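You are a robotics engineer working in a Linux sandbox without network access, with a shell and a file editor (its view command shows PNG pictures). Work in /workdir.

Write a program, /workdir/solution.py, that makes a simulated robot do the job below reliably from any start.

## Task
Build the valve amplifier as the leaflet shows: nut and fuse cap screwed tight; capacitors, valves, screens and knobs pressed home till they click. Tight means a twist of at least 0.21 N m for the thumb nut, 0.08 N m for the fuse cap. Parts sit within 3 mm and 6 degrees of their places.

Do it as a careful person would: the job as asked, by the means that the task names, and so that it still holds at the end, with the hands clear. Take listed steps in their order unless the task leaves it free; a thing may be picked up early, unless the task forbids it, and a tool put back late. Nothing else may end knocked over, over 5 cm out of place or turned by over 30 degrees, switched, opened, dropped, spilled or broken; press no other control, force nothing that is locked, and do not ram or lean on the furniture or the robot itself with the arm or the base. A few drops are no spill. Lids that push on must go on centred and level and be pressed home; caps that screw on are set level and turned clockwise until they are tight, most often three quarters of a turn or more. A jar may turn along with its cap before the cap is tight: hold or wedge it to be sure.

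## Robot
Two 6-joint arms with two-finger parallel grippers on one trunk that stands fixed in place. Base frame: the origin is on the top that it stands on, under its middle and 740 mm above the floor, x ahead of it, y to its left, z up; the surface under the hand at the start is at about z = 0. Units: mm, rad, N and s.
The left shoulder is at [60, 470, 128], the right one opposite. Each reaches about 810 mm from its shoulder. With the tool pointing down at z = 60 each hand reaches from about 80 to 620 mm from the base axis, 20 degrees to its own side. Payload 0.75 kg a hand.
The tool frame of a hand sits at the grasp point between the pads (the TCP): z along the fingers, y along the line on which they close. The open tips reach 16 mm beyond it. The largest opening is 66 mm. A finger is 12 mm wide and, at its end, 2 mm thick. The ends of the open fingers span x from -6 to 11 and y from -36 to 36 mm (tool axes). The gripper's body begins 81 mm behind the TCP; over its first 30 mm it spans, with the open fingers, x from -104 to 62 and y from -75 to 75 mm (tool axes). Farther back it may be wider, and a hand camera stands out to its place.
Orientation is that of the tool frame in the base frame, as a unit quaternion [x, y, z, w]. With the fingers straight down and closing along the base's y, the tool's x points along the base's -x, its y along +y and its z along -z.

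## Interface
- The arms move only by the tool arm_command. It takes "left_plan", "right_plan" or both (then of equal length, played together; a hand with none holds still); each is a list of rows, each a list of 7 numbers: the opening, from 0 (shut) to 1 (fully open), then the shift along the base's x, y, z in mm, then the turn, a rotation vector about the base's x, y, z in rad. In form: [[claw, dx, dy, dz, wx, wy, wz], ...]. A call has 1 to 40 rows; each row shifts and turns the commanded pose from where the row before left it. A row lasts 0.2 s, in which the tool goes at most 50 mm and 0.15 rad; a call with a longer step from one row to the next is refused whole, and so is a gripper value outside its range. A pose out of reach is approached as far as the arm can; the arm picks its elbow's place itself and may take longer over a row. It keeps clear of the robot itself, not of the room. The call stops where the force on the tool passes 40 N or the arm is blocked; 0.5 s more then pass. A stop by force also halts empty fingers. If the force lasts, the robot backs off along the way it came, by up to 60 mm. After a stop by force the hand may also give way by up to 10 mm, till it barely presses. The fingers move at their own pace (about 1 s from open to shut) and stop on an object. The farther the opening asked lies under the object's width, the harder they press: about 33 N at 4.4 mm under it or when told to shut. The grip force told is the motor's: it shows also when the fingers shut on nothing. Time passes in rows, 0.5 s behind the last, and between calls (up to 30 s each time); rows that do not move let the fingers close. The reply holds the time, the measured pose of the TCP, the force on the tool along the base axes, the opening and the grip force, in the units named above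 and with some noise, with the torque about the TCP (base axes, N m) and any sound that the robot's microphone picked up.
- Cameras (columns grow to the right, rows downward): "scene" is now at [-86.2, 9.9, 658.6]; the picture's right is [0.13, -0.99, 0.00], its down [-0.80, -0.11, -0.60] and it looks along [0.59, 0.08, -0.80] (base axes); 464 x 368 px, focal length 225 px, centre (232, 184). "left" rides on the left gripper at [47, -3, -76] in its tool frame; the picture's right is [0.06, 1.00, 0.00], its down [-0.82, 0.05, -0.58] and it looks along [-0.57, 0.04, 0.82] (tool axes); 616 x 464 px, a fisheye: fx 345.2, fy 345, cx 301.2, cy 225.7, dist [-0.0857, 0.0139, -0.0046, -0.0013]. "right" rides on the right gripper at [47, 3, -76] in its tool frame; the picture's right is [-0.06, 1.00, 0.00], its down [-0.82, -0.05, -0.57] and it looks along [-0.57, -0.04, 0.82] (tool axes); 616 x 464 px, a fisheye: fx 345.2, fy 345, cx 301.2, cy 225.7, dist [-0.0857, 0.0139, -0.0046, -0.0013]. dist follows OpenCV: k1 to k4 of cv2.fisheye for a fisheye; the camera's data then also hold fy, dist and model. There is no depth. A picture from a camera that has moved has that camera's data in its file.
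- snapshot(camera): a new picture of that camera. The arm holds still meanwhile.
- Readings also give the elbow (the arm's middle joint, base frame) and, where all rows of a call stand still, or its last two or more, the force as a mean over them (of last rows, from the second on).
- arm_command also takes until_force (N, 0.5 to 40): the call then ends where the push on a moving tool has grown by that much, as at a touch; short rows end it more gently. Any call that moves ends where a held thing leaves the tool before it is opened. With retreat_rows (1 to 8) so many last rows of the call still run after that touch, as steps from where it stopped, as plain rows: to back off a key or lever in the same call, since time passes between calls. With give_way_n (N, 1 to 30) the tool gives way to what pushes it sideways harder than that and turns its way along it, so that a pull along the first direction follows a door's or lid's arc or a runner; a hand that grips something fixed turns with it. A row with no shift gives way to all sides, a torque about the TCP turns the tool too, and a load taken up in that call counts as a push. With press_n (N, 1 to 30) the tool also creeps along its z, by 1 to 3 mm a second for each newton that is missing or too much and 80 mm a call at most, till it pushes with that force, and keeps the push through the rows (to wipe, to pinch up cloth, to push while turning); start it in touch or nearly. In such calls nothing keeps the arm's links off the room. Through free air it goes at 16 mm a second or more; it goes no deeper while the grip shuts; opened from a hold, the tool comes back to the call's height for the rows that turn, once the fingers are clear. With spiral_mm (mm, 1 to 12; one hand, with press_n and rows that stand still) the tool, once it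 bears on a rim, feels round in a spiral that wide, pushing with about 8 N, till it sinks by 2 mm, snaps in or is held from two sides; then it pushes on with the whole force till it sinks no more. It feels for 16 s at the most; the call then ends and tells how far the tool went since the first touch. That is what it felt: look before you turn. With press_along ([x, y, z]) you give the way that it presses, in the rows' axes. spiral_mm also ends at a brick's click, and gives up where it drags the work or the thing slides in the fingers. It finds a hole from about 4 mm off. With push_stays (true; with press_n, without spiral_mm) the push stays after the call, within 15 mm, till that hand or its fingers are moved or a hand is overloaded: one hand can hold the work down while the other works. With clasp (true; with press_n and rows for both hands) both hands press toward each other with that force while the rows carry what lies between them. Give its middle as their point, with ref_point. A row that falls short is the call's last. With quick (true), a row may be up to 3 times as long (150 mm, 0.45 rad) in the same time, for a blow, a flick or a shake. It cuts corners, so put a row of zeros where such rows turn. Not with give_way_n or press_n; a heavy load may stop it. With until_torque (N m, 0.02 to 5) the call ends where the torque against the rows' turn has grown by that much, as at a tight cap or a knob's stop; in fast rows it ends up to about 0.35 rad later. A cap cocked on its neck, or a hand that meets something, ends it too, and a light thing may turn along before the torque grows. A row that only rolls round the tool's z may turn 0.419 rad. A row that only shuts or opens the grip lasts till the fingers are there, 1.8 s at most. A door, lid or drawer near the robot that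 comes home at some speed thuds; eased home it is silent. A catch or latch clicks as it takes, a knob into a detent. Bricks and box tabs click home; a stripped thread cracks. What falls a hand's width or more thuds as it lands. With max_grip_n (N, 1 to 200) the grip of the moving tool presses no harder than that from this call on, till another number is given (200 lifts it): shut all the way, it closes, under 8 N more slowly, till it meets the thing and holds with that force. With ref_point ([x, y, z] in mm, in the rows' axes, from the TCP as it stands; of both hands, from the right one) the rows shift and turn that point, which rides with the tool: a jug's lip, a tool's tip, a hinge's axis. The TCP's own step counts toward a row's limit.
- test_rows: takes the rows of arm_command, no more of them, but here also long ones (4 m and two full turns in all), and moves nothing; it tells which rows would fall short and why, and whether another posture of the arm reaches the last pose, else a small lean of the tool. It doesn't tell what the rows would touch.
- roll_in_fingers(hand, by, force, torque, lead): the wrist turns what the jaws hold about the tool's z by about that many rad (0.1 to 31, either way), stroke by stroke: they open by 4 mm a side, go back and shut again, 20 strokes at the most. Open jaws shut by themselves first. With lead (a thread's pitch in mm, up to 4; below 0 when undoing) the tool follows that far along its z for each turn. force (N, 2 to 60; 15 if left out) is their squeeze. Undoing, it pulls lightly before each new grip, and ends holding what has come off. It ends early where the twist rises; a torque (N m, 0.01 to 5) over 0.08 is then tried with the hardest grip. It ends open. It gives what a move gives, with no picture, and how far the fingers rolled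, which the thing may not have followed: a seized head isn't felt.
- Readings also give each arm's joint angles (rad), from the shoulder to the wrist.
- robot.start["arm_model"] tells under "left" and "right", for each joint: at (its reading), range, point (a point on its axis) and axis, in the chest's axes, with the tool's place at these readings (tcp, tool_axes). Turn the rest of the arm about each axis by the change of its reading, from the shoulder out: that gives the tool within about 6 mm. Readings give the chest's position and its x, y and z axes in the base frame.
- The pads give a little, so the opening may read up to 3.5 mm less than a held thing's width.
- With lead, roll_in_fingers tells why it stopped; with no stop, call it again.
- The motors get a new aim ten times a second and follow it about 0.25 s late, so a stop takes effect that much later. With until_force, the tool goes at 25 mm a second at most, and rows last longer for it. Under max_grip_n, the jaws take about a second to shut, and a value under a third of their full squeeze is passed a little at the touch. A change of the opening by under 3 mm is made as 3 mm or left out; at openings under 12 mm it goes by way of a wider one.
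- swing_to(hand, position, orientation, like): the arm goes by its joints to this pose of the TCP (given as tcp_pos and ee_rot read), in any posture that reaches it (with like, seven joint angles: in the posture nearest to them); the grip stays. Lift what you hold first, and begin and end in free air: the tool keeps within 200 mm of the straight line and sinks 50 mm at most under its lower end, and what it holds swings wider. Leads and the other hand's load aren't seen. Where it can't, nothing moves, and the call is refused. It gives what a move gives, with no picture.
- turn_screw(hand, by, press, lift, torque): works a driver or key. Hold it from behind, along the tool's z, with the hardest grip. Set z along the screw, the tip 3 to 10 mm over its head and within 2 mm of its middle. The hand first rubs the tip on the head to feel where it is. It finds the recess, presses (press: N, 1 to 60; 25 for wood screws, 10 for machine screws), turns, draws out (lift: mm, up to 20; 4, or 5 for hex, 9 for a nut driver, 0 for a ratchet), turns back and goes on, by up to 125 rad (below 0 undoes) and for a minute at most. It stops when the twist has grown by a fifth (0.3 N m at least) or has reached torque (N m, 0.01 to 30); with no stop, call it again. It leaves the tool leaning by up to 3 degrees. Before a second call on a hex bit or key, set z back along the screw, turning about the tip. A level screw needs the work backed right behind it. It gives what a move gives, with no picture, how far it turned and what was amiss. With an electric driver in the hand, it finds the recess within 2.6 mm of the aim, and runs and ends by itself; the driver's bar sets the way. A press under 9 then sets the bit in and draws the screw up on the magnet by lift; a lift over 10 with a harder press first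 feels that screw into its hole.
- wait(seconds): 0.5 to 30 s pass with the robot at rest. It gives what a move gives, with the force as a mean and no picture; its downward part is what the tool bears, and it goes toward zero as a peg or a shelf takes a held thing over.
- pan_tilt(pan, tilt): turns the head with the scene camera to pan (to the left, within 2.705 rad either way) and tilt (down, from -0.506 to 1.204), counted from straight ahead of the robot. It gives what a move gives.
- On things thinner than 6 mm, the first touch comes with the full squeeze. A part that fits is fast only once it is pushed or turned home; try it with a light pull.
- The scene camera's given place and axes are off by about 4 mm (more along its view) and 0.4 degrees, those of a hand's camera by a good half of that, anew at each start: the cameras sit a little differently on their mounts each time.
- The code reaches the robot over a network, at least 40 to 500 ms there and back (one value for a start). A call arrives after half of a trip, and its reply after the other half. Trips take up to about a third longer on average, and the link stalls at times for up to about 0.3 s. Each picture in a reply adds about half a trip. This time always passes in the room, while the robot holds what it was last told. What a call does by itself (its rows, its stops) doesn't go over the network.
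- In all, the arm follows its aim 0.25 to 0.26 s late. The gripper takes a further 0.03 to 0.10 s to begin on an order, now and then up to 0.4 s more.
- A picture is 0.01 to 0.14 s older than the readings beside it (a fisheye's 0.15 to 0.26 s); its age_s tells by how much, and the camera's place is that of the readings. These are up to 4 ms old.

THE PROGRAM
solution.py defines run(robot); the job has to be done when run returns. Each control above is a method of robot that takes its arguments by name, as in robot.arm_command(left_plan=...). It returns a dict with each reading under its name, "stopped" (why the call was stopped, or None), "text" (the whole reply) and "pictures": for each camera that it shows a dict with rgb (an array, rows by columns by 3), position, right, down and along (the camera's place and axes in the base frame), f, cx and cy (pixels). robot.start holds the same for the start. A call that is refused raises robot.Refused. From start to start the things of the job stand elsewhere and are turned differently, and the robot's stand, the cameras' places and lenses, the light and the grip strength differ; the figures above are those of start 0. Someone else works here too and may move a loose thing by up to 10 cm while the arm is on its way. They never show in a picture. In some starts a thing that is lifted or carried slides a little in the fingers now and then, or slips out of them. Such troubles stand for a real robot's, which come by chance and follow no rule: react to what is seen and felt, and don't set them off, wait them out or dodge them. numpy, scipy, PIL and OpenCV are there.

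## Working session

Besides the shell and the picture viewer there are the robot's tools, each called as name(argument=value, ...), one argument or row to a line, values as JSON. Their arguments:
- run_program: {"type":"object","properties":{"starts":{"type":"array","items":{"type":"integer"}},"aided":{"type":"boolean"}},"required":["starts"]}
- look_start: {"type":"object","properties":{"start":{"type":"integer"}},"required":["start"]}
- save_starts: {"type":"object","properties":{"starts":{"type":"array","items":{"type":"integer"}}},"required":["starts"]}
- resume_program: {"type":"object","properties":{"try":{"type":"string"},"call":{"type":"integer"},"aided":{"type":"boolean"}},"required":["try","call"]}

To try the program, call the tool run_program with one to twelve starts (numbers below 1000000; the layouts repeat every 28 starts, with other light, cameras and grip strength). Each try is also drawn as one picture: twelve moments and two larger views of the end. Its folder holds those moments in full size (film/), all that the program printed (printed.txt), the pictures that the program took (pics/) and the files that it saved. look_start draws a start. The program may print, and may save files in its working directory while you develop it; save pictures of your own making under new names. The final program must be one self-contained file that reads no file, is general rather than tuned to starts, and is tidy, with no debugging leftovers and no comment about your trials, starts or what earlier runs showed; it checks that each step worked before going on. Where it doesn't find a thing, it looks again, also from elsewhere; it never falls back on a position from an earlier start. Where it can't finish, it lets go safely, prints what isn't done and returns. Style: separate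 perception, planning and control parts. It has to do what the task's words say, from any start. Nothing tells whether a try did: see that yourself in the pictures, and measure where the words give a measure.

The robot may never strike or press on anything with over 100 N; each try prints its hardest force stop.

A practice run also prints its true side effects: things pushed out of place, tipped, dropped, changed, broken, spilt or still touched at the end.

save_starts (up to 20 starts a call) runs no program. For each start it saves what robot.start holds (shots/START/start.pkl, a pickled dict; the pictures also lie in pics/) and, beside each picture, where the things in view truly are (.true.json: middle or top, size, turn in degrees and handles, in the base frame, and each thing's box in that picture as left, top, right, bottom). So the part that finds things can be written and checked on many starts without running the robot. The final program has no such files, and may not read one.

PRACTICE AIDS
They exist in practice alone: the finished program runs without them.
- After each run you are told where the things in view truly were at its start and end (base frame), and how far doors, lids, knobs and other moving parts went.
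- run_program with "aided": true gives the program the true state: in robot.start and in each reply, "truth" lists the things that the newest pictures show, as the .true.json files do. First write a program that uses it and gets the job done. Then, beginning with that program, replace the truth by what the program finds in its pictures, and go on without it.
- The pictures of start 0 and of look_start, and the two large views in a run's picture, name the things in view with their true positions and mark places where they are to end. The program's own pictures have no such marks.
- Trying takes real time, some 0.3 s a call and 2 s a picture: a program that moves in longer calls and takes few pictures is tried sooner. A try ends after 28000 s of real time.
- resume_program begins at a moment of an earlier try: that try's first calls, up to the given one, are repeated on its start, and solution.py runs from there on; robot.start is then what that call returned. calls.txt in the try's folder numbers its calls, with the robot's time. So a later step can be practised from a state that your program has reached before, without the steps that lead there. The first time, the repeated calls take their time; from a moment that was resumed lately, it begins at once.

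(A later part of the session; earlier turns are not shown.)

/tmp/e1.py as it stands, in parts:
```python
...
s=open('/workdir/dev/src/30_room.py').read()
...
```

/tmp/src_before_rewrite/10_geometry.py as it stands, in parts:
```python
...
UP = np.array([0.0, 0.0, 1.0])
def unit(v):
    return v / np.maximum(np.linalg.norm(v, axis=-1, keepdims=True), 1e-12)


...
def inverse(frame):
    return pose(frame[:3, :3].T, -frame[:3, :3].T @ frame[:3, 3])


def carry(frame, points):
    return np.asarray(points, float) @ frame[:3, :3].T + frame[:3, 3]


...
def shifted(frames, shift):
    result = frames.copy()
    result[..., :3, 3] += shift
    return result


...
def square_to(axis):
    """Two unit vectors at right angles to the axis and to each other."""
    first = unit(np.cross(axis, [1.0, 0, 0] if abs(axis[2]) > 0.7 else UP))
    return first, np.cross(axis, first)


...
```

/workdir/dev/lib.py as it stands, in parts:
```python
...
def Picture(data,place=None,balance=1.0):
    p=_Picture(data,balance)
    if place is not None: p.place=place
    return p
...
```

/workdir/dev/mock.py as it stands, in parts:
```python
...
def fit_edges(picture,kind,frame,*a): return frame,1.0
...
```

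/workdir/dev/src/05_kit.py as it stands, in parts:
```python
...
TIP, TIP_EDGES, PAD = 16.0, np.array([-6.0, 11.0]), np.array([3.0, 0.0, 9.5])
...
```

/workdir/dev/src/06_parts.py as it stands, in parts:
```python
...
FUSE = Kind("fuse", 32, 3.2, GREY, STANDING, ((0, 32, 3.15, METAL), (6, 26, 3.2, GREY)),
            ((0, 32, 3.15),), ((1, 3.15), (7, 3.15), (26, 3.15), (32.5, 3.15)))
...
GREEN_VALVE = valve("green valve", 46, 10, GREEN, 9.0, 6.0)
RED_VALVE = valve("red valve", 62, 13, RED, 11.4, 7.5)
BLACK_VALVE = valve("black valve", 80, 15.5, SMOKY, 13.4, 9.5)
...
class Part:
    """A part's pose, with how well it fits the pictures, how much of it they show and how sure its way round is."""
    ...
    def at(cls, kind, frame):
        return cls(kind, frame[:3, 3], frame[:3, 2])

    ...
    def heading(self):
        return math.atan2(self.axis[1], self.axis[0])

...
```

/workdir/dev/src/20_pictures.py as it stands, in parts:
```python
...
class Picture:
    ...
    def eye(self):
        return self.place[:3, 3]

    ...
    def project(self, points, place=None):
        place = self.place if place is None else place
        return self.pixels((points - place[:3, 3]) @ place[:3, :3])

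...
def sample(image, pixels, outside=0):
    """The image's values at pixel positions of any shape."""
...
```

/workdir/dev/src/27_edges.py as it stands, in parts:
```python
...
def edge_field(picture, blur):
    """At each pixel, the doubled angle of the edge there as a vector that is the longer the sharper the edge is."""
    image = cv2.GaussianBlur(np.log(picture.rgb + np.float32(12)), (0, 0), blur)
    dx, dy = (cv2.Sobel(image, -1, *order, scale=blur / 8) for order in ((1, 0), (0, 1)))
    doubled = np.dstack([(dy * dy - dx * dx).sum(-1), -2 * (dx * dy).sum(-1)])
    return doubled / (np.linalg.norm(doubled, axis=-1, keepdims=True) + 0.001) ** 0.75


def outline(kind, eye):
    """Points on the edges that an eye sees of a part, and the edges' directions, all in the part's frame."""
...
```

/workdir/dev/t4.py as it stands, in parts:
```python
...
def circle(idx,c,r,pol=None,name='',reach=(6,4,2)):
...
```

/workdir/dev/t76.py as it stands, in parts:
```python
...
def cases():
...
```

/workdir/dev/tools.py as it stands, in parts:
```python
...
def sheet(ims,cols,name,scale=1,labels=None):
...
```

```bash
cd /workdir/dev; cat mkres.py exp1.py exp2.py dbg.py build.py; cat t24.py; cat t76.py t77.py
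```

```text
"""mkres.py exp.py RUN:call ... : builds a solution that restores the state of these tries at these calls and runs exp()"""
import sys,pickle,base64,zlib,build
cases={}
for a in sys.argv[2:]:
    run,call=a.split(':');call=int(call)
    D=pickle.load(open(f'/workdir/runs/{run}/log.pkl','rb'));L=D['log'];e=L[call-1]
    snap=[x for x in L[:call] if 'parts' in x][-1]
    t=float(open(f'/workdir/runs/{run}/calls.txt').read().split('\n')[call-1].split()[1])
    cases[t]=dict(cal={k:v for k,v in D['cal'].items() if k!='arms'},leaflet=D['leaflet'],bare=D['bare'],parts=snap['parts'],filled=snap['filled'],chassis=e['chassis'],
      balance={s:[x['balance'] for x in L if x.get('side')==s][-1] for s in('left','right')},side=snap['side'],state=e['state'],run=run,
      joints={s:[x['o'][s+'_joint angles'] for x in L[:call] if s+'_joint angles' in x['o']][-1] for s in('left','right')})
blob=base64.b85encode(zlib.compress(pickle.dumps(cases))).decode()
s=build.source()+'\n\n'+open('dbg.py').read()+f'''
import base64,zlib
CASES=pickle.loads(zlib.decompress(base64.b85decode({blob!r})))
KINDS={{k.name:k for k in (*KIT,FUSE,EMPTY_STAND)}}
def run(robot):
    w=robot.wait(seconds=0.5)
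    for k,v in w.items():
        if k!='pictures': robot.start[k]=v
    case=CASES[min(CASES,key=lambda t:abs(t-w['t']))]
    b=Builder(robot);rig=b.rig;RIG.append(rig)
    rig.calibration.__dict__.update(case['cal']);rig.calibration.new_chassis_place(case['chassis'])
    room=rig.room=b.scout.room=Room(rig.calibration,case['leaflet']);room.bare=case['bare']
    room.parts=[Part(KINDS[n],f,a,way_round=1.0) for n,f,a in case['parts']];room.filled=[s for s in STEPS if s.name in case['filled']]
    room.update_clutter()
    for s,h in rig.hands.items(): h.balance=case['balance'][s];h.claw=min(h.gap/MAX_GAP,1)
    try: exp(b,case)
    except Exception: print(traceback.format_exc());note('CRASH')
    save()
'''+open(sys.argv[1]).read()
compile(s,'s','exec');open('/workdir/solution.py','w').write(s);print(len(s),list(cases))
def exp(b,case):
    rig,room=b.rig,b.rig.room
    seat=STEPS[len(room.filled)];side=case['side'];hand=rig.hands[side];chassis=rig.calibration.chassis
    def tell(tag):
        r=rig.call('snapshot',camera=side);near=seat.frame(chassis,60)[:3,3]
        note('TRUTH',tag,rig.latched,[(t['name'][:12],t['centre'],t.get('tilt'),t.get('foot_top_z')) for t in r['truth'] if np.linalg.norm(np.array(t['centre'])[:2]-near[:2])<12],hand.force,job.offset if job.held is not None else '')
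    part=Part.at(seat.kind,seat.frame(chassis,seat.home));room.parts.append(part)
    move=MovePlanner(room,part,seat,[],side).plan()
    note('plan',move.side,move.grip.slant)
    job=Fitting(b.scout,part,move,seat);hand=job.hand;side=move.side
    job.reach_down();tell('open')
    hand.shut();job.held=inverse(hand.tool)@part.frame;tell('gripped')
    home=hand.tool
    for pull in (3,6,9):
        hand.go(home,25,3,-pull);tell('pull %d'%pull)
        if job.offset[2]>seat.home+3: break
    if job.offset[2]>seat.home+2:
        hand.go(shifted(home,-2*UP),25);tell('down')
    for force in (8,14,20):
        if not rig.latched: hand.go(shifted(home,UP*(hand.tool[2,3]-home[2,3])),25,3,force);tell('push %d'%force)
    for k in range(2):
        if not rig.latched:
            hand.send(hand.roll_rows(0.15,0.05)+hand.roll_rows(-0.3,0.05)+hand.roll_rows(0.15,0.05)+hand.still(2));tell('twisted')
    hand.go(hand.tool);job.let_go(move.leave.opening);tell('let go')
    top=carry(seat.frame(chassis,seat.home+seat.kind.height),[0,0,0])
    on_top=pose(home[:3,:3],top-home[:3,:3]@job.TIP_MIDDLE)
    if not rig.latched:
        hand.open_to(max(seat.kind.radius,12));hand.settle(shifted(on_top,12*UP),1,3);hand.correct(shifted(on_top,-2*UP),15)
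        for force in (14,20,26):
            if not rig.latched:
                hand.go(shifted(on_top,UP*(hand.tool[2,3]-on_top[2,3])),25,3,force);note('top',force,step_between(on_top,hand.tool)[:3],hand.force)
        if not rig.latched:
            hand.send(hand.roll_rows(0.15,0.05)+hand.roll_rows(-0.3,0.05)+hand.roll_rows(0.15,0.05)+hand.still(2));note('top twisted',rig.latched)
        hand.go(hand.tool);hand.rise(30);tell('end')
def exp(b,case):
    rig,room=b.rig,b.rig.room
    seat=STEPS[len(room.filled)];side=case['side'];hand=rig.hands[side];chassis=rig.calibration.chassis
    def tell(tag):
        r=rig.call('snapshot',camera=side);near=seat.frame(chassis,60)[:3,3]
        T=[t for t in r['truth'] if np.linalg.norm(np.array(t['centre'])[:2]-near[:2])<12 and 'green' not in t['name']]
        if tag=='open': note(T)
        note('TRUTH',tag,rig.latched,[(t['centre'],t.get('tilt'),t.get('foot_top_z'),t.get('turn',t.get('yaw'))) for t in T],hand.force,job.offset if job.held is not None else '')
    part=Part.at(seat.kind,seat.frame(chassis,seat.home));room.parts.append(part)
    move=MovePlanner(room,part,seat,[],side).plan()
    job=Fitting(b.scout,part,move,seat);hand=job.hand;side=move.side
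    home=move.take.tool
    top=carry(seat.frame(chassis,seat.home+seat.kind.height),[0,0,0])
    on_top=pose(home[:3,:3],top-home[:3,:3]@job.TIP_MIDDLE)
    out=unit((top-hand.arm.shoulder)*[1,1,0])
    def over():
        hand.open_to(max(seat.kind.radius,12));hand.settle(shifted(on_top,12*UP),1,3);hand.correct(shifted(on_top,-2*UP),15)
    def press():
        over()
        for n in (14,22,28):
            if not rig.latched:
                down=hand.read_pose[:3,:3]@hand.tool[:3,:3].T@-UP
                hand.send(hand.still(12),press_n=n,press_along=down.tolist());note('press',n,step_between(on_top,hand.tool)[:3],hand.force);tell('pressed')
        hand.rise(30)
    def lean():
        over()
        for d in (0,3,6,-3):
            if not rig.latched:
                hand.go(shifted(on_top,UP*(hand.tool[2,3]-on_top[2,3])+out*d),25,3,22);note('lean',d,step_between(on_top,hand.tool)[:3],hand.force);tell('leant')
        hand.go(hand.tool);hand.rise(30)
    def again(lift,spin):
        job.reach_down();hand.shut();job.held=inverse(hand.tool)@part.frame;tell('gripped')
        if lift: hand.go(shifted(hand.tool,UP*lift),20);tell('lifted')
        if spin:
            hand.send(hand.roll_rows(spin,0.1)+hand.still(2));tell('spun')
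        keep=move.leave.tool;move.leave.tool=hand.tool
        if lift>9: note('entered',job.enter())
        hand.go(job.goal(seat.home-2),20);tell('down')
        for f in (8,14):
            if not rig.latched: hand.go(shifted(job.goal(seat.home),UP*(job.offset[2]-seat.home)),25,3,f);tell('push %d'%f)
        hand.go(hand.tool);job.let_go(move.leave.opening);move.leave.tool=keep;tell('let go')
    hand.come_over(shifted(on_top,25*UP),10);tell('open')
    import dataclasses
    seat=job.seat=dataclasses.replace(seat,clear=seat.entry)
    for name,step in (('press',press),('lean',lean),('reinsert',lambda:again(16,0)),('press',press),('spin',lambda:again(3,0.45)),('press',press),('spin',lambda:again(16,0.8)),('press',press)):
        if not rig.latched:
            note('=== ',name);step()
    note('END',rig.latched)
import pickle, time, traceback, random, resource
LOG=[];_call=Rig.call;_look=Hand.look;_build=Builder.build;STATE={};RIG=[]
QUIET=('_tcp_pos','_ee_rot','_ft_force','_moment','_finger_gap','_grasp_force','_joint angles','_elbow','chest ','head pan','joints allow','mean force','stops so far')
def VARIANT(name,options):
    v=random.SystemRandom().choice(options);note('variant',name,v);return v
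def save():
    rig=RIG[0];room=rig.room
    pickle.dump(dict(log=LOG,cal=rig.calibration.__dict__|{'arms':None},leaflet=room.leaflet if room else None,bare=room.bare if room else None),open('log.pkl','wb'))
def note(*a,**k):
    STATE.update(k)
    if a[0]=='=====': STATE['step']=a[1];save()
    if a[0]=='picture':
        if a[1]: LOG[-1]['tag']=a[1]+' '+STATE.get('step','')
        return
    if a[0] in('look','track'): LOG[-1]['tag']=a[0]+' '+STATE.get('step','')
    t=[e['o']['t'] for e in LOG[-5:] if 't' in e['o']]
    open('notes.txt','a').write('[%d %.0fs] '%(len(LOG),t[-1] if t else 0)+' '.join(str(x) if not isinstance(x,float) else '%.2f'%x for x in a).replace('array','')+'\n')
    if a[0] in('GIVEN UP','CRASH'): print(*a)
def call(self,control,**a):
    r=_call(self,control,**a)
    if r.get('t',0)>3600: raise RuntimeError('too long')
    a={k:np.array(v,np.float32) if 'plan' in k else v for k,v in a.items()}
    extra=' | '.join(l for l in r['text'].split('\n') if l.strip() and not any(k in l for k in QUIET) and not l.startswith('t:') and not l.startswith('truth'))
    LOG.append(dict(kind=control,args=a,o={k:v for k,v in r.items() if k not in('pictures','text','truth') and 'chest' not in k and 'elbow' not in k},tool={h:x.tool for h,x in self.hands.items()},text=extra if control!='snapshot' else '',tag='',chassis=self.calibration.chassis if self.calibration.chassis_places else None,state=dict(STATE)))
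    if control!='snapshot' and (extra or r['stopped']): note('   ',(extra or r['stopped'])[:150])
    if control=='snapshot':
        LOG[-1]['data']={k:v for k,v in r['pictures'][a['camera']].items() if k!='rgb'}
        if 'truth' in r: LOG[-1]['truth']=[(t['name'],t['centre'],t.get('tilt'),t.get('foot_top_z')) for t in r['truth']]
        if self.room: LOG[-1].update(parts=[(p.kind.name,p.foot,p.axis) for p in self.room.parts],filled=[s.name for s in self.room.filled])
    return r
def look(self):
    p=_look(self);LOG[-1].update(place=p.place,side=self.side,gap=self.gap,joints=self.joints,mount=self.model.mount(self.side),balance=self.balance);return p
def build(self):
    RIG.append(self.rig)
    try: _build(self)
    except Exception: print(traceback.format_exc());note('CRASH')
    note('END','cpu',time.process_time(),'MB',resource.getrusage(resource.RUSAGE_SELF).ru_maxrss//1024);save()
Rig.call=call;Hand.look=look;Builder.build=build
np.set_printoptions(precision=1,suppress=True,linewidth=170)
import sys,glob,re
def source(upto=99):
    return ''.join(open(f).read() for f in sorted(glob.glob('/workdir/dev/src/*.py')) if int(f.split('/')[-1][:2])<=upto)
if __name__=='__main__':
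    s=source()
    if '--final' in sys.argv: s=re.sub(r'(?m)^( *note\(.*|.*# note)\n','',s)
    else:
        for extra in sys.argv[1:]: s+='\n\n'+open('/workdir/dev/'+extra).read()
    compile(s,'solution.py','exec');open('/workdir/solution.py','w').write(s)
from lib import *
KINDS={k.name:k for k in KIT}
def stocked(run):
    D,C,room,pics=session(run)
    room.parts=[Part(KINDS[n],f,a,fit,1,w) for n,f,a,fit,w in pickle.load(open(f'stock_{run}.pkl','rb'))]
    for P in pics: room.bare|=bare_cells(P,room.cells)
    room.update_clutter();return room,pics
LK=[]
if __name__=='__main__':
  for run in RUNS[int(sys.argv[1])::2]:
    room,pics=stocked(run);loose=list(room.parts);out=[];t=time.time()
    for seat in STEPS:
        tgt=seat.frame(room.calibration.chassis,seat.home)[:3,3]
        part=min([p for p in loose if p.kind is (FUSE_STAND if seat.kind is FUSE else seat.kind)],key=lambda p:np.linalg.norm(p.middle-tgt));loose.remove(part);w=''
        for k in range(5):
            m=MovePlanner(room,part,seat,[]).plan()
            if m is None: w+='NONE';break
            T=lookout(room,m.side,part,m.take.tool,[]);arm=room.calibration.arms[m.side]
            if T is None: w+='NOLOOK'
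            else:
                eye=(T@room.calibration.mount(m.side))[:3,3];sg=unit(eye-part.middle);LK.append((part.state==LYING and part.kind in TUBES,abs(sg@part.axis),sg[2],np.linalg.norm(eye-part.middle),travel_time(arm.solve(T),arm.solve(m.take.tool)),room.least_clearance(T,hand_balls(66),room.cylinders())))
            if k==0: w+='%.0f:'%m.cost
            w+='%s%d%s '%(m.side[0],m.grip.slant,'' if m.take.opening>=min(66,m.grip.width+16) else '!');room.parts.remove(part)
            if m.stop is None: room.filled.append(seat);break
            part=m.stop;room.parts.append(part)
        out.append(seat.name[-4:].replace(' ','')+' '+w.strip())
    print(run[4:],'%.0fs'%(time.time()-t),' | '.join(out),flush=True)
  a=np.array(LK,float)
  for f in (0,1): print(np.percentile(a[a[:,0]==f],[0,5,50,95,100],axis=0))
from lib import *
import glob,re
KINDS={k.name:k for k in (*KIT,FUSE)}
TN={v:k for k,v in NAMES.items()};TN[FUSE]='fuse'
def cases():
  for run in sorted(r.split('/')[-1] for r in glob.glob('/workdir/runs/019*')):
    D=load(run);L=D['log'];fits={}
    for l in open(f'/workdir/runs/{run}/notes.txt'):
        if 'in hand' in l: fits[int(l[1:].split()[0])]=(float(l.split('in hand')[1].split()[0]),np.array(re.findall(r'\[([-0-9. e+]+)\]',l)[-1].split(),float))
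    last=None
    for n,(sharp,d) in fits.items():
        e=L[n-1];kind=KINDS[e['state']['kind']];held=e['state']['held']
        first=last is None or last[0] is not held and not np.array_equal(last[0],held)
        before=held if first else last[1];after=nudged(before,d*[1,1,1,1/57.3,1/57.3,1/57.3]);last=held,after
        T=e['tool'][e['side']];tr=[t for t in e.get('truth',[]) if t[0]==TN[kind]]
        if not tr: continue
        mid=lambda h:Part.at(kind,T@h).middle
        t=min(tr,key=lambda t:np.linalg.norm(t[1]-mid(before)));ch=[t for t in e['truth'] if 'chassis' in t[0]]
        off=np.r_[(np.array(ch[0][1])-e['chassis'][:3,3])[:2],0] if ch else 0
        if np.linalg.norm(t[1]-mid(before))>25: continue
        yield dict(run=run,n=n,kind=kind,first=first,sharp=sharp,d=d,held=held,before=before,after=after,T=T,e=e,true=np.array(t[1])-off,tilt=t[2],e0=T[:3,:3].T@(mid(before)-t[1]+off),e1=T[:3,:3].T@(mid(after)-t[1]+off))
if __name__=='__main__':
    C=list(cases())
    for kind in KINDS.values():
        c=[x for x in C if x['kind'] is kind and x['first']]
        if not c: continue
        e0,e1=(np.array([x[k] for x in c]) for k in('e0','e1'))
        print('%-16s %2d prior mean %s sd %s | fit mean %s sd %s'%(kind.name,len(c),e0.mean(0),e0.std(0),e1.mean(0),e1.std(0)))
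    for x in C:
        if np.abs(x['d'][:3]).max()>2.2 or np.abs(x['e1']).max()>3: print(x['run'][-3:],x['n'],x['kind'].name,x['first'],'sharp',x['sharp'],'d',x['d'][[0,1,2,4]],'e0',x['e0'].round(1),'e1',x['e1'].round(1),x['tilt'])
from t76 import *
sel=[a.split(':') for a in sys.argv[1:]];ims=[];lab=[]
for x in cases():
    if [x['run'][-3:],str(x['n'])] in sel:
        e=x['e'];P=Picture(e['data'],e['place'],e['balance']);T=x['T'];kind=x['kind']
        c=P.project(Part.at(kind,T@x['before']).middle);S=4;R=int(P.focal[0]*0.6*kind.height/np.linalg.norm(Part.at(kind,T@x['before']).middle-P.eye))+5;R=min(R,70);S=280/R
        M=np.array([[S,0,-S*(c[0]-R)],[0,S,-S*(c[1]-R)]]);raw=cv2.warpAffine(np.uint8(255*(P.rgb/255).clip(0,1)**0.7),M,(560,560),flags=cv2.INTER_CUBIC);im=raw.copy()
        for h,col in ((x['before'],(255,0,0)),(x['after'],(0,255,255))):
            F=T@h;pts,_=outline(kind,carry(inverse(F),P.eye))
            for p in P.project(carry(F,pts))@M[:,:2].T+M[:,2]: cv2.circle(im,(int(p[0]),int(p[1])),1,col,-1)
        ims.append(im);lab.append('%s %d e0 %s e1 %s'%(x['run'][-3:],x['n'],x['e0'].round(1),x['e1'].round(1)))
sheet(ims,3,'a',0.9,lab)
```

```bash
cd /workdir/dev; cat > t78.py <<'E'
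import glob,re,collections
out=collections.defaultdict(list)
for f in sorted(glob.glob('/workdir/runs/01[89]*/notes.txt')):
    step=None;cur=[]
    for l in open(f):
        if '=====' in l:
            if cur: out[re.sub(r' ?[VC]\d','',step) or {'V1':'red','V5':'black','V6':'black','C1':'cap','C2':'cap'}.get(step,'green')].append(f.split('/')[-2][-3:]+':'+' '.join(cur))
            step=l.split('=====')[1].strip();cur=[]
        A=[list(map(float,a.split())) for a in re.findall(r'\[([-0-9. e+]+)\]',l)]
        if ' peck ' in l: cur.append('p%.1f/%.0f'%(-A[0][2],A[2][2]))
        if ' seen ' in l: cur.append('(s%.1f)'%-A[0][2])
        if ' down ' in l: cur.append('d%.1f/%.0f'%(A[0][2],A[1][2]))
        if 'SPIRAL' in l: cur.append('SP')
        if 'TROUBLE' in l: cur.append('T')
for k,v in out.items(): print(k,' | '.join(v));print()
E
python3 t78.py
```

```text
Traceback (most recent call last):
  File "/workdir/dev/t78.py", line 12, in <module>
    if ' down ' in l: cur.append('d%.1f/%.0f'%(A[0][2],A[1][2]))
                                               ~^^^
IndexError: list index out of range
```

```bash
cd /workdir/dev; sed -i "s/if ' down ' in l:/if 's] down ' in l:/; s/if ' peck ' in l:/if 's] peck ' in l:/; s/if ' seen ' in l:/if 's] seen ' in l:/; s#01\[89\]#019#" t78.py; python3 t78.py
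```

```text
transformer 308:p7.8/-1 d0.2/5 | 309:p5.9/0 d1.7/6 | 310:T T p6.0/-2 d2.3/-0 | 313:p7.3/-0 d0.4/7 | 316:p6.1/1 d1.3/6 | 317:p5.9/1 d0.9/11 | 318:T p7.5/0 d0.6/6 | 319:p4.6/-1 (s4.4) d1.3/3 | 320:p5.6/-0 d0.4/4

clamp disc 308:p6.1/2 d1.4/7 | 309:p5.7/3 d1.4/11 | 310:p7.7/2 d2.2/15 | 313:p6.8/3 d1.0/11 | 316:p4.6/2 (s4.4) d1.4/9 | 317:p6.7/4 d0.3/10 | 318:p5.6/3 d1.1/13 | 319:p6.8/3 d1.5/13 | 320:p6.5/2 d-0.5/8

thumb nut 308:p4.3/12 (s5.6) | 309:p2.0/15 (s0.8) p5.8/11 (s5.7) | 310:p6.0/8 | 313:p5.0/7 (s5.6) | 316:p5.9/11 (s6.0) | 317:p3.7/15 (s5.1) | 318:p4.1/14 (s5.0) | 319:p5.0/4 (s5.1) | 320:p5.6/13 (s5.7)

fuse 308:p6.9/2 d1.2/3 | 309:p6.8/4 d1.0/9 | 310:p5.7/4 d1.9/12 | 313:p6.6/2 d0.7/4 | 316:p2.9/2 (s3.2) d1.4/8 | 317:T T p2.1/3 (s1.7) p16.4/0 d-1.4/4 | 318:p6.6/4 d0.8/9 | 319:p3.9/3 (s4.1) d1.4/4

fuse cap 308:p3.6/13 (s3.1) | 309:p1.7/11 (s2.5) | 310:p1.8/14 (s1.6) p0.3/14 p1.2/9 p1.9/14 (s2.3) | 316:p-1.1/3 p2.4/6 (s2.9) | 317:p2.2/11 (s2.2) p0.8/14 p2.5/14 (s2.8) | 318:p1.6/12 (s2.1) p-0.0/13 p0.1/15 p-0.4/15 p0.3/13 SP p3.8/12 (s2.8) | 319:p2.0/12 (s2.5)

cap 308:p0.8/3 p-0.0/15 p1.0/16 T p7.3/4 d1.5/11 | 309:p5.9/3 d0.6/7 | 309:p2.1/2 (s2.4) d2.7/4 | 310:p0.5/13 p6.8/6 d2.1/12 | 310:p3.8/2 (s3.9) d2.3/6 | 316:p6.3/3 d1.7/11 | 316:p7.1/8 d1.9/8 | 317:p6.6/3 d1.9/15 | 317:p5.9/4 d1.4/8 | 318:p4.8/4 (s5.5) d1.2/8 | 318:p5.8/3 d1.3/11 | 319:p6.8/6 d2.0/12 | 319:p6.7/1 d1.7/6

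green 309:p6.0/2 d2.2/8 | 309:p6.8/3 d2.0/12 | 309:p5.0/10 (s5.7) d3.3/14 | 310:p4.4/4 (s5.6) d-2.0/3 | 310:p3.5/2 (s2.9) d6.3/-2 | 310:p4.9/12 (s5.9) d3.1/12 | 316:p7.5/4 d-2.0/5 | 316:p3.9/3 (s4.4) d-0.7/2 | 316:p7.7/5 d1.3/3 | 317:p5.7/4 d-0.9/3 | 317:p5.8/4 d0.9/9 | 317:p5.8/4 d0.2/8 | 318:p7.2/2 d0.6/8 | 318:p6.7/3 d1.7/13 | 319:p5.3/3 (s5.6) d0.2/3 | 319:p2.6/4 (s3.5) d3.5/7 | 319:p7.2/3 d-1.6/6

screen 309:p0.4/10 p5.9/3 d1.1/8 | 309:p5.9/7 d2.7/11 d2.6/8 | 309:p6.3/6 d2.6/11 | 316:p5.2/3 (s5.4) d1.9/11 d2.4/14 | 316:p5.6/3 d2.7/9 d2.9/15 | 316:p6.8/11 (s6.8) d2.1/11 | 319:p6.4/7 d2.2/15 d2.8/13

red 309:p6.2/3 d-0.9/6 | 316:T p7.8/2 d0.6/10

black 309:p6.9/2 d1.3/7 | 309:p-4.7/18 p-5.0/18 p-4.6/13 p-4.7/14 p-4.7/14 SP p-3.2/7 p-4.8/7 p-4.3/21 p-4.7/16 p-4.6/20 p-4.4/16 SP p-5.1/12 T p2.1/6 (s2.1) p5.1/3 (s5.2) d0.5/3 | 316:p7.8/3 d1.1/9 | 316:p6.3/4 d-1.1/6

GAIN 309:p6.2/2 d2.3/3

TONE 309:p4.0/2 (s4.8) d-0.6/3
```

```bash
cd /workdir/dev; OMP_NUM_THREADS=1 python3 t76.py; ls /workdir/runs | tail -40 | tr '\n' ' '; df -h /workdir | tail -1
```

```text
ring transformer 10 prior mean [ 0.76 -0.28  0.64] sd [0.83 0.83 0.88] | fit mean [ 0.38 -0.27  0.03] sd [0.7  0.81 1.18]
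clamp disc        9 prior mean [0.52 0.23 0.84] sd [1.08 0.82 0.62] | fit mean [ 0.24  0.3  -0.3 ] sd [1.05 0.82 1.18]
thumb nut         9 prior mean [-0.15  0.03 -0.77] sd [0.94 0.88 1.87] | fit mean [-0.09  0.02  0.55] sd [0.99 0.88 1.34]
capacitor        15 prior mean [ 0.05 -0.05 -1.47] sd [1.57 0.71 2.55] | fit mean [-0.48  0.03  0.04] sd [1.55 0.77 0.57]
green valve      17 prior mean [0.97 0.16 0.52] sd [1.32 0.77 1.36] | fit mean [-0.33  0.15  2.27] sd [1.17 0.77 1.99]
valve screen     10 prior mean [0.03 0.47 0.21] sd [1.2  0.79 1.15] | fit mean [-0.17  0.52 -0.08] sd [0.93 0.72 0.81]
red valve         2 prior mean [-0.86  0.47  1.  ] sd [1.73 0.54 0.82] | fit mean [-0.55  0.57  1.2 ] sd [1.13 0.54 0.42]
black valve       5 prior mean [0.83 1.01 0.34] sd [0.97 0.79 1.72] | fit mean [0.77 1.15 0.62] sd [1.78 0.94 1.96]
red knob          2 prior mean [-0.52 -0.32 -0.34] sd [0.56 0.67 1.79] | fit mean [-0.52 -0.32  0.51] sd [1.16 0.67 0.94]
fuse             10 prior mean [0.99 0.33 0.54] sd [0.73 1.1  1.52] | fit mean [0.31 0.36 0.8 ] sd [0.87 1.07 0.9 ]
308 82 clamp disc True sharp 0.65 d [ 0.9  0.4 -2.5  0.1] e0 [ 1.1 -0.4  0.7] e1 [ 2.  -0.  -1.8] 1
309 127 thumb nut False sharp 0.89 d [-0.1  0.   0.7 -0. ] e0 [-2.9  1.2  1.7] e1 [-3.   1.2  2.4] 0
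309 331 capacitor True sharp 0.93 d [-1.5  0.1  2.5  0.4] e0 [ 1.5  0.9 -1.8] e1 [-0.2  1.   0.7] 0
309 376 capacitor True sharp 0.93 d [-1.7 -0.   2.5  0.5] e0 [ 0.  -0.5 -2. ] e1 [-1.9 -0.5  0.5] 1
309 416 green valve True sharp 0.67 d [-2.4  0.  -0.4 -0.4] e0 [2.3 0.2 2.1] e1 [0.  0.2 1.7] 1
309 453 green valve True sharp 0.74 d [-2.4  0.2 -0.7 -0.5] e0 [2.7 0.1 2. ] e1 [0.5 0.3 1.3] 0
309 635 valve screen True sharp 0.82 d [-2.9 -0.1  2.3 -0.4] e0 [ 2.9  0.3 -2. ] e1 [0.2 0.2 0.3] 1
309 759 black valve True sharp 0.57 d [ 3.5  0.5 -0.1  1.4] e0 [ 1.7  1.4 -3.1] e1 [ 4.2  1.9 -3.2] 1
309 798 black valve False sharp 0.56 d [ 0.5  0.1 -0.   0.3] e0 [ 4.3  0.9 -3.3] e1 [ 4.6  1.  -3.3] 3
310 140 thumb nut True sharp 0.81 d [ 0.5 -0.1  0.4 -0.1] e0 [-1.   1.8  3.4] e1 [-0.5  1.7  3.8] 1
310 465 green valve True sharp 0.76 d [-4.3  0.1  5.1 -0.1] e0 [ 1.9  0.7 -0.1] e1 [-2.3  0.8  5. ] 0
310 472 green valve False sharp 0.78 d [-0.2 -0.1  0.8  0.1] e0 [-1.9  1.2  5.5] e1 [-2.2  1.1  6.3] 0
310 507 green valve True sharp 0.7 d [-2.4  0.1  2.5 -0.4] e0 [ 1.  -0.5  1.7] e1 [-1.2 -0.4  4.2] 0
310 514 green valve False sharp 0.78 d [-0.1 -0.   0.3 -0.1] e0 [-1.   0.   4.1] e1 [-1.1  0.   4.4] 1
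313 114 thumb nut True sharp 0.77 d [-0.6 -0.2  3.4 -0.1] e0 [ 1.1 -0.4 -3.4] e1 [ 0.6 -0.6  0. ] 1
316 60 ring transformer True sharp 0.94 d [-0.5  0.  -3.  -0.1] e0 [ 0.9 -0.8  1. ] e1 [ 0.4 -0.8 -2. ] 1
316 418 green valve True sharp 0.67 d [-0.7  0.2  1.8 -0.2] e0 [-0.   1.2  1.4] e1 [-0.6  1.4  3.2] 0
316 457 green valve True sharp 0.69 d [-1.   0.1  3.5  0.2] e0 [ 0.1 -0.4 -0.2] e1 [-1.  -0.3  3.3] 0
316 461 green valve False sharp 0.74 d [-0.1 -0.1  0.4  0.2] e0 [-0.9  0.   2.7] e1 [-1.1 -0.1  3.1] 0
317 486 green valve True sharp 0.74 d [-0.5  0.1  2.8 -0. ] e0 [-0.2 -0.1  1.8] e1 [-0.7 -0.   4.6] 1
318 95 clamp disc True sharp 0.61 d [-0.7  0.2 -2.3 -0.1] e0 [1.7 1.2 1.5] e1 [ 1.   1.4 -0.8] 1
318 395 capacitor True sharp 0.94 d [-0.8  0.   4.2 -0.1] e0 [-1.3 -0.6 -4.7] e1 [-2.1 -0.6 -0.5] 1
319 340 capacitor True sharp 0.93 d [-0.7  0.   8.7 -0.4] e0 [-2.5  0.  -8.9] e1 [-3.   0.  -0.2] 0
319 433 green valve True sharp 0.72 d [-2.1 -0.   4.6  0.1] e0 [ 1.1  0.7 -0.7] e1 [-1.1  0.7  3.9] 1
319 438 green valve False sharp 0.78 d [0.  0.  0.1 0.1] e0 [-1.  1.  4.] e1 [-1.   1.   4.1] 0
319 487 green valve True sharp 0.72 d [0.  0.1 3.5 0.1] e0 [-0.1  0.5  0.7] e1 [-0.1  0.6  4.2] 0
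319 490 green valve False sharp 0.71 d [-0.4 -0.   0.5 -0.2] e0 [-0.9  1.7  3.8] e1 [-1.2  1.7  4.3] 1
319 525 green valve True sharp 0.69 d [-1.4 -0.2  4.2  0.4] e0 [ 0.8  0.6 -0.5] e1 [-0.8  0.4  3.7] 1
320 128 thumb nut True sharp 0.75 d [-0.1 -0.1  2.7  0. ] e0 [-1.2 -0.8 -2.2] e1 [-1.3 -0.9  0.5] 1
320 217 fuse True sharp 0.85 d [-3.9  0.1  3.5 -3.4] e0 [ 1.9  0.  -2.2] e1 [-1.1  0.1  1.4] 0
320 222 fuse False sharp 0.71 d [ 1.1 -0.1  2.6 -0.1] e0 [-1.9 -0.9  2.6] e1 [-0.8 -1.   5.2] 9
009_start22 009_start23 009_start27 009_start7 009_start9 010_start0 011_start0 011_start23 012_start0 012_start23 013_start0 013_start23 013_start9 014_start0 014_start12 014_start23 014_start9 015_start101 015_start102 015_start104 015_start105 015_start108 015_start110 015_start115 015_start116 015_start118 019_start308 019_start309 019_start310 019_start313 019_start315 019_start316 019_start317 019_start318 019_start319 019_start320 020_start319 021_start308 022_start308 023_start319 /dev/vda        252G  5.5G   76G   7% /
```

```bash
cd /workdir/dev; cat > t79.py <<'E'
from t76 import *
C=[x for x in cases() if x['kind'] is GREEN_VALVE and x['first']]
ims=[];lab=[]
for x in C[::2][:8]:
    e=x['e'];P=Picture(e['data'],e['place'],e['balance']);T=x['T'];kind=x['kind']
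    F=T@x['before'];F=shifted(F,x['true']-Part.at(kind,F).middle)
    c=P.project(Part.at(kind,F).middle);R=int(P.focal[0]*0.62*kind.height/np.linalg.norm(Part.at(kind,F).middle-P.eye))+5;R=min(R,80);S=200/R
    M=np.array([[S,0,-S*(c[0]-R)],[0,S,-S*(c[1]-R)]]);im=cv2.warpAffine(np.uint8(255*(P.rgb/255).clip(0,1)**0.7),M,(400,400),flags=cv2.INTER_CUBIC)
    pts,_=outline(kind,carry(inverse(F),P.eye))
    for p in P.project(carry(F,pts))@M[:,:2].T+M[:,2]: cv2.circle(im,(int(p[0]),int(p[1])),1,(255,0,0),-1)
    ims.append(im);lab.append('%s %d'%(x['run'][-3:],x['n']))
sheet(ims,4,'a',1.0,lab)
E
OMP_NUM_THREADS=1 python3 t79.py
```

```text
(no output)
```

View /workdir/v/a.png

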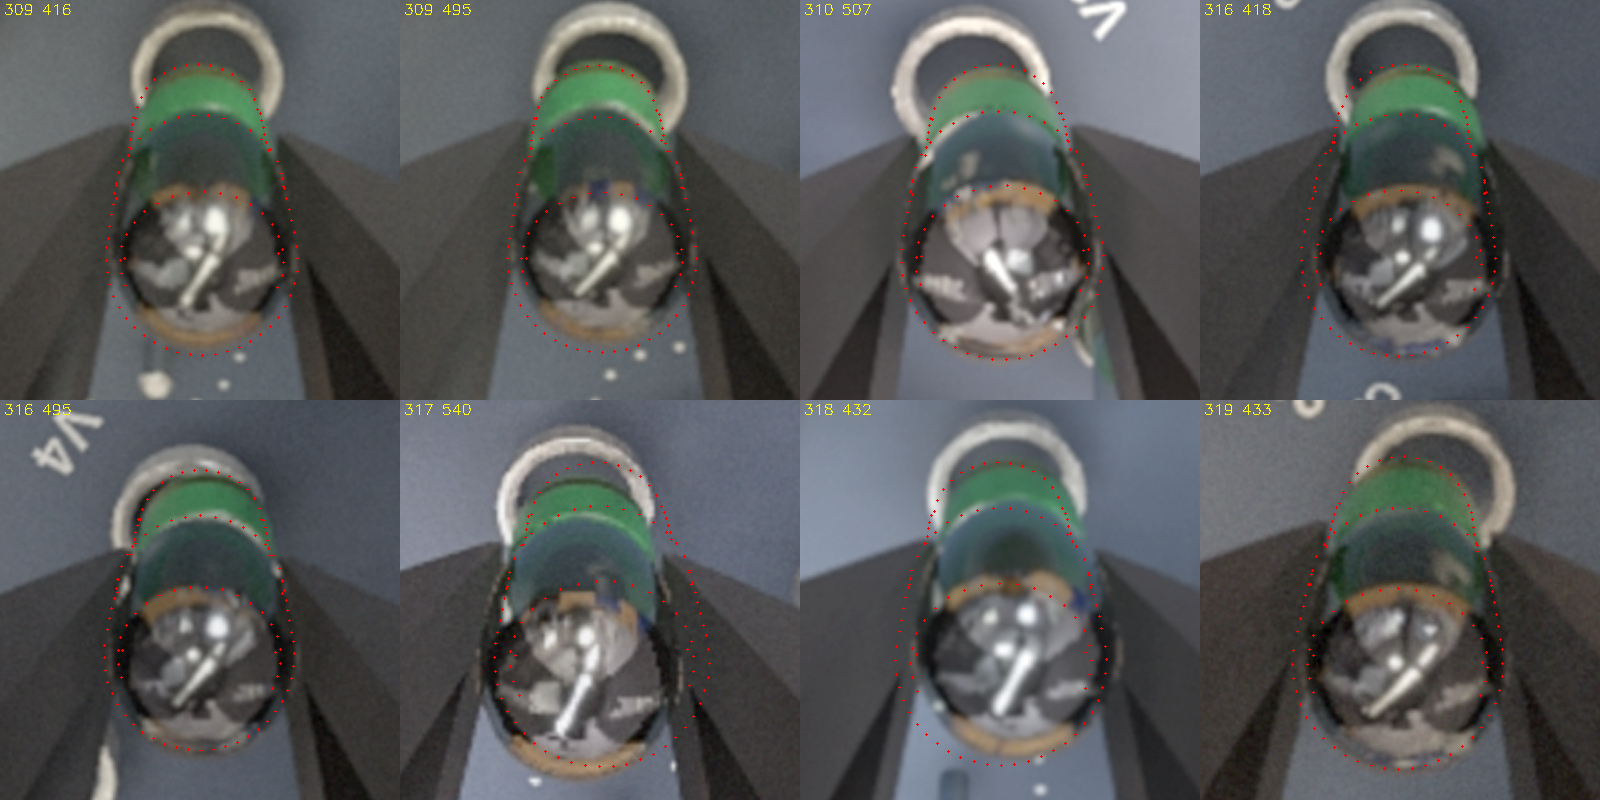

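```bash
cd /workdir/dev; cat > t80.py <<'E'
from t76 import *
import dataclasses
def resp(P,F,pts,al,blur=1.0):
    px=P.project(carry(F,pts));x,y=unit(P.project(carry(F,pts+0.1*al))-px).T
    return (sample(edge_field(P,blur),px)*np.c_[x*x-y*y,2*x*y]).sum(-1)
def sphere(eye,h,r,up=True):
    c=UP*h;s,sh=unit(eye-c),r/np.linalg.norm(eye-c)
    ring=np.array([heading(a) for a in np.arange(48)*math.pi/24])@[*square_to(s),s];d=r*(sh*s+math.sqrt(1-sh**2)*ring);k=d[:,2]>0 if up else d[:,2]<=0
    return c+d[k],np.cross(s,ring)[k]
def ring(eye,h,r):
    a=math.atan2(eye[1],eye[0])+np.linspace(-1.2,1.2,21);R=np.c_[np.cos(a),np.sin(a),0*a];return r*R+UP*h,np.cross(UP,R)
def wall(eye,lo,hi,r):
    hs=np.arange(lo,hi,1.5)[:,None];p=[r*heading(math.atan2(eye[1],eye[0])+s*math.acos(r/np.hypot(*eye[:2])))+UP*hs for s in(-1,1)];p=np.concatenate(p);return p,UP+0*p
CC=list(cases())
for kind in (GREEN_VALVE,RED_VALVE,BLACK_VALVE):
    C=[x for x in CC if x['kind'] is kind and (x['first'] or kind is not GREEN_VALVE)];S=[]
    for x in C:
        e=x['e'];P=Picture(e['data'],e['place'],e['balance']);T=x['T']
        F=T@x['before'];F=shifted(F,(x['true']-Part.at(kind,F).middle))
        F,_=fit_edges(P,kind,F,np.diag([0.5,1,0,0,0,0])[:2]@np.kron(np.eye(2),T[:3,:3].T),F[:3,3])
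        S.append((P,F,carry(inverse(F),P.eye)))
    H,R=kind.height,kind.radius;print(kind.name,len(C),'eye',np.mean([s[2] for s in S],0))
    np.set_printoptions(precision=2,suppress=True,linewidth=220)
    f=lambda g,*a:int(100*np.mean([resp(P,F,*g(eye,*a)).mean() for P,F,eye in S]))
    rs=np.arange(0.7,1.1,0.03)*R
    print('r     ',rs.round(1));print('dome up',[f(sphere,H-R,r) for r in rs]);print('dome lo',[f(sphere,H-R,r,False) for r in rs])
    print('wall glass',[f(wall,14+0.7*R,H-R,r) for r in rs]);print('wall base',[f(wall,1,15,r) for r in rs])
    hs=np.arange(-4,H-4,1.0);print('ring',' '.join('%d:%d'%(h,f(ring,h,kind.walls[0][2] if h<14 else R)) for h in hs))
E
OMP_NUM_THREADS=1 python3 t80.py
```

```text
green valve 17 eye [ 27.64 -22.08 108.94]
r      [ 7.   7.3  7.6  7.9  8.2  8.5  8.8  9.1  9.4  9.7 10.  10.3 10.6 10.9]
dome up [11, 18, 21, 19, 22, 24, 22, 21, 20, 20, 19, 13, 8, 6]
dome lo [14, 19, 23, 26, 24, 16, 11, 7, 6, 6, 6, 6, 5, 4]
wall glass [16, 15, 14, 17, 19, 20, 23, 22, 19, 21, 19, 12, 7, 5]
wall base [6, 6, 6, 9, 11, 14, 17, 17, 12, 7, 3, 1, 0, -1]
ring -4:13 -3:16 -2:19 -1:23 0:25 1:25 2:25 3:24 4:25 5:26 6:23 7:18 8:13 9:10 10:9 11:9 12:11 13:15 14:4 15:6 16:11 17:13 18:15 19:18 20:20 21:20 22:19 23:18 24:18 25:18 26:18 27:16 28:13 29:11 30:9 31:7 32:7 33:6 34:6 35:5 36:5 37:9 38:14 39:18 40:16 41:11
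red valve 2 eye [ 22.71  -7.59 121.02]
r      [ 9.1  9.5  9.9 10.3 10.7 11.  11.4 11.8 12.2 12.6 13.  13.4 13.8 14.2]
dome up [1, 1, 2, 8, 12, 12, 14, 7, 12, 25, 26, 13, 15, 21]
dome lo [18, 13, 11, 9, 2, 0, -3, -1, 0, 4, 6, 5, 0, 1]
wall glass [10, 12, 14, 14, 15, 20, 26, 25, 16, 21, 22, 11, 0, 1]
wall base [4, 6, 8, 12, 19, 25, 24, 15, 12, 9, 12, 15, 16, 15]
ring -4:12 -3:14 -2:20 -1:26 0:33 1:38 2:41 3:42 4:40 5:36 6:33 7:30 8:28 9:24 10:19 11:15 12:11 13:9 14:17 15:13 16:9 17:6 18:4 19:4 20:6 21:8 22:13 23:19 24:23 25:23 26:20 27:19 28:19 29:17 30:16 31:16 32:16 33:18 34:19 35:16 36:11 37:11 38:12 39:8 40:7 41:7 42:8 43:6 44:6 45:5 46:5 47:5 48:4 49:3 50:3 51:5 52:5 53:6 54:9 55:5 56:10 57:17
black valve 9 eye [ 41.9 -10.5 128.7]
r      [10.8 11.3 11.8 12.2 12.7 13.2 13.6 14.1 14.6 15.  15.5 16.  16.4 16.9]
dome up [0, 2, 0, 3, 8, 13, 15, 13, 16, 16, 21, 19, 19, 19]
dome lo [6, 6, 6, 6, 5, 8, 8, 7, 7, 9, 7, 6, 4, 4]
wall glass [5, 7, 9, 11, 17, 21, 20, 19, 20, 20, 17, 7, 3, 2]
wall base [6, 8, 9, 12, 17, 23, 23, 18, 17, 17, 19, 20, 18, 15]
ring -4:19 -3:21 -2:25 -1:29 0:34 1:38 2:42 3:43 4:41 5:37 6:32 7:29 8:25 9:22 10:18 11:14 12:11 13:9 14:23 15:19 16:16 17:13 18:11 19:9 20:8 21:9 22:13 23:16 24:18 25:19 26:18 27:19 28:19 29:16 30:14 31:13 32:12 33:12 34:12 35:12 36:12 37:12 38:11 39:11 40:9 41:7 42:6 43:6 44:5 45:6 46:6 47:5 48:5 49:6 50:7 51:7 52:8 53:8 54:8 55:7 56:6 57:7 58:7 59:6 60:5 61:6 62:7 63:7 64:7 65:7 66:6 67:7 68:9 69:9 70:6 71:5 72:7 73:10 74:15 75:11
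```

```bash
cd /workdir/dev; cat > t81.py <<'E'
from t76 import *
import dataclasses,lib
CC=[x for x in cases() if x['first']]
np.set_printoptions(precision=1,suppress=True,linewidth=220)
for x in CC: e=x['e'];x['P']=Picture(e['data'],e['place'],e['balance']) if x['kind'].upright or x['kind'] is FUSE else None
def ev(kind,K,sx,sz,slide=0):
    E=[]
    for x in CC:
        if x['kind'] is not kind: continue
        T=x['T'];m=np.diag([sx,0.2,sz,0,0.008,0])[[0,1,2,4]]@np.kron(np.eye(2),T[:3,:3].T)
        F,s=fit_edges(x['P'],K,shifted(T@x['before'],UP*slide),m,carry(T,PAD));E.append(T[:3,:3].T@(Part.at(kind,F).middle-x['true']))
    E=np.array(E);return 'x %.1f+-%.1f max %.1f z %.1f+-%.1f max %.1f'%(E[:,0].mean(),E[:,0].std(),abs(E[:,0]).max(),E[:,2].mean(),E[:,2].std(),abs(E[:,2]).max())
def variants(kind):
    H,R,b=kind.height,kind.radius,kind.walls[0][2]
    yield 'now',kind
    yield 'base',dataclasses.replace(kind,rims=((-0.5,0.97*b),(2,b),(5,b),(14 if R>10 else 13,b),(14+0.7*R,R)),upright=(),walls=kind.walls[:2]+((14+0.7*R,H-R,0.88*R),))
    yield 'base+dome',dataclasses.replace(kind,rims=((-0.5,0.97*b),(2,b),(5,b),(14 if R>10 else 13,b),(14+0.7*R,R)),walls=kind.walls[:2]+((14+0.7*R,H-R,0.88*R),))
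for kind in (GREEN_VALVE,RED_VALVE,BLACK_VALVE):
    for name,K in variants(kind):
        for sx,sz in ((0.7,1.2),(0.5,0.3)): print(kind.name,name,sx,sz,ev(kind,K,sx,sz),flush=True)
for name,K in (('now',FUSE),('nofoot',dataclasses.replace(FUSE,rims=FUSE.rims[1:]))):
    for sx,sz in ((0.7,1.2),(0.5,0.6)): print('fuse',name,sx,sz,ev(FUSE,K,sx,sz),flush=True)
E
OMP_NUM_THREADS=1 python3 t81.py
```

```text
green valve now 0.7 1.2 x -0.3+-1.2 max 2.4 z 2.3+-2.0 max 5.0
green valve now 0.5 0.3 x 0.2+-1.0 max 2.4 z 0.5+-1.3 max 2.7
green valve base 0.7 1.2 x 6.2+-2.9 max 10.5 z 5.6+-2.6 max 9.0
green valve base 0.5 0.3 x 4.1+-3.6 max 8.7 z 1.4+-1.6 max 4.1
green valve base+dome 0.7 1.2 x 3.9+-3.5 max 10.3 z 3.8+-3.0 max 9.3
green valve base+dome 0.5 0.3 x 2.4+-3.0 max 8.2 z 0.7+-1.4 max 3.0
red valve now 0.7 1.2 x -0.5+-1.1 max 1.7 z 1.2+-0.4 max 1.6
red valve now 0.5 0.3 x -0.5+-1.3 max 1.8 z 1.1+-0.7 max 1.8
red valve base 0.7 1.2 x 3.0+-1.3 max 4.4 z 9.2+-0.3 max 9.5
red valve base 0.5 0.3 x 1.3+-3.1 max 4.4 z 1.4+-0.4 max 1.8
red valve base+dome 0.7 1.2 x 0.9+-2.6 max 3.5 z 1.5+-0.0 max 1.5
red valve base+dome 0.5 0.3 x 1.0+-2.9 max 3.8 z 1.3+-0.5 max 1.7
black valve now 0.7 1.2 x 0.8+-1.8 max 4.2 z 0.6+-2.0 max 3.2
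black valve now 0.5 0.3 x 0.3+-0.7 max 1.2 z 0.4+-1.8 max 3.1
black valve base 0.7 1.2 x 3.9+-2.0 max 7.0 z 9.0+-3.5 max 13.8
black valve base 0.5 0.3 x 2.3+-1.9 max 4.2 z 0.6+-1.7 max 2.6
black valve base+dome 0.7 1.2 x 1.4+-1.5 max 3.8 z 3.6+-5.1 max 13.7
black valve base+dome 0.5 0.3 x 2.2+-1.8 max 3.8 z 0.5+-1.9 max 3.1
fuse now 0.7 1.2 x 0.3+-0.9 max 1.3 z 0.8+-0.9 max 1.9
fuse now 0.5 0.6 x 0.6+-0.5 max 1.4 z 0.7+-1.1 max 2.2
fuse nofoot 0.7 1.2 x 0.7+-0.5 max 1.4 z 0.8+-1.3 max 2.7
fuse nofoot 0.5 0.6 x 0.8+-0.5 max 1.5 z 0.6+-1.3 max 2.3
```

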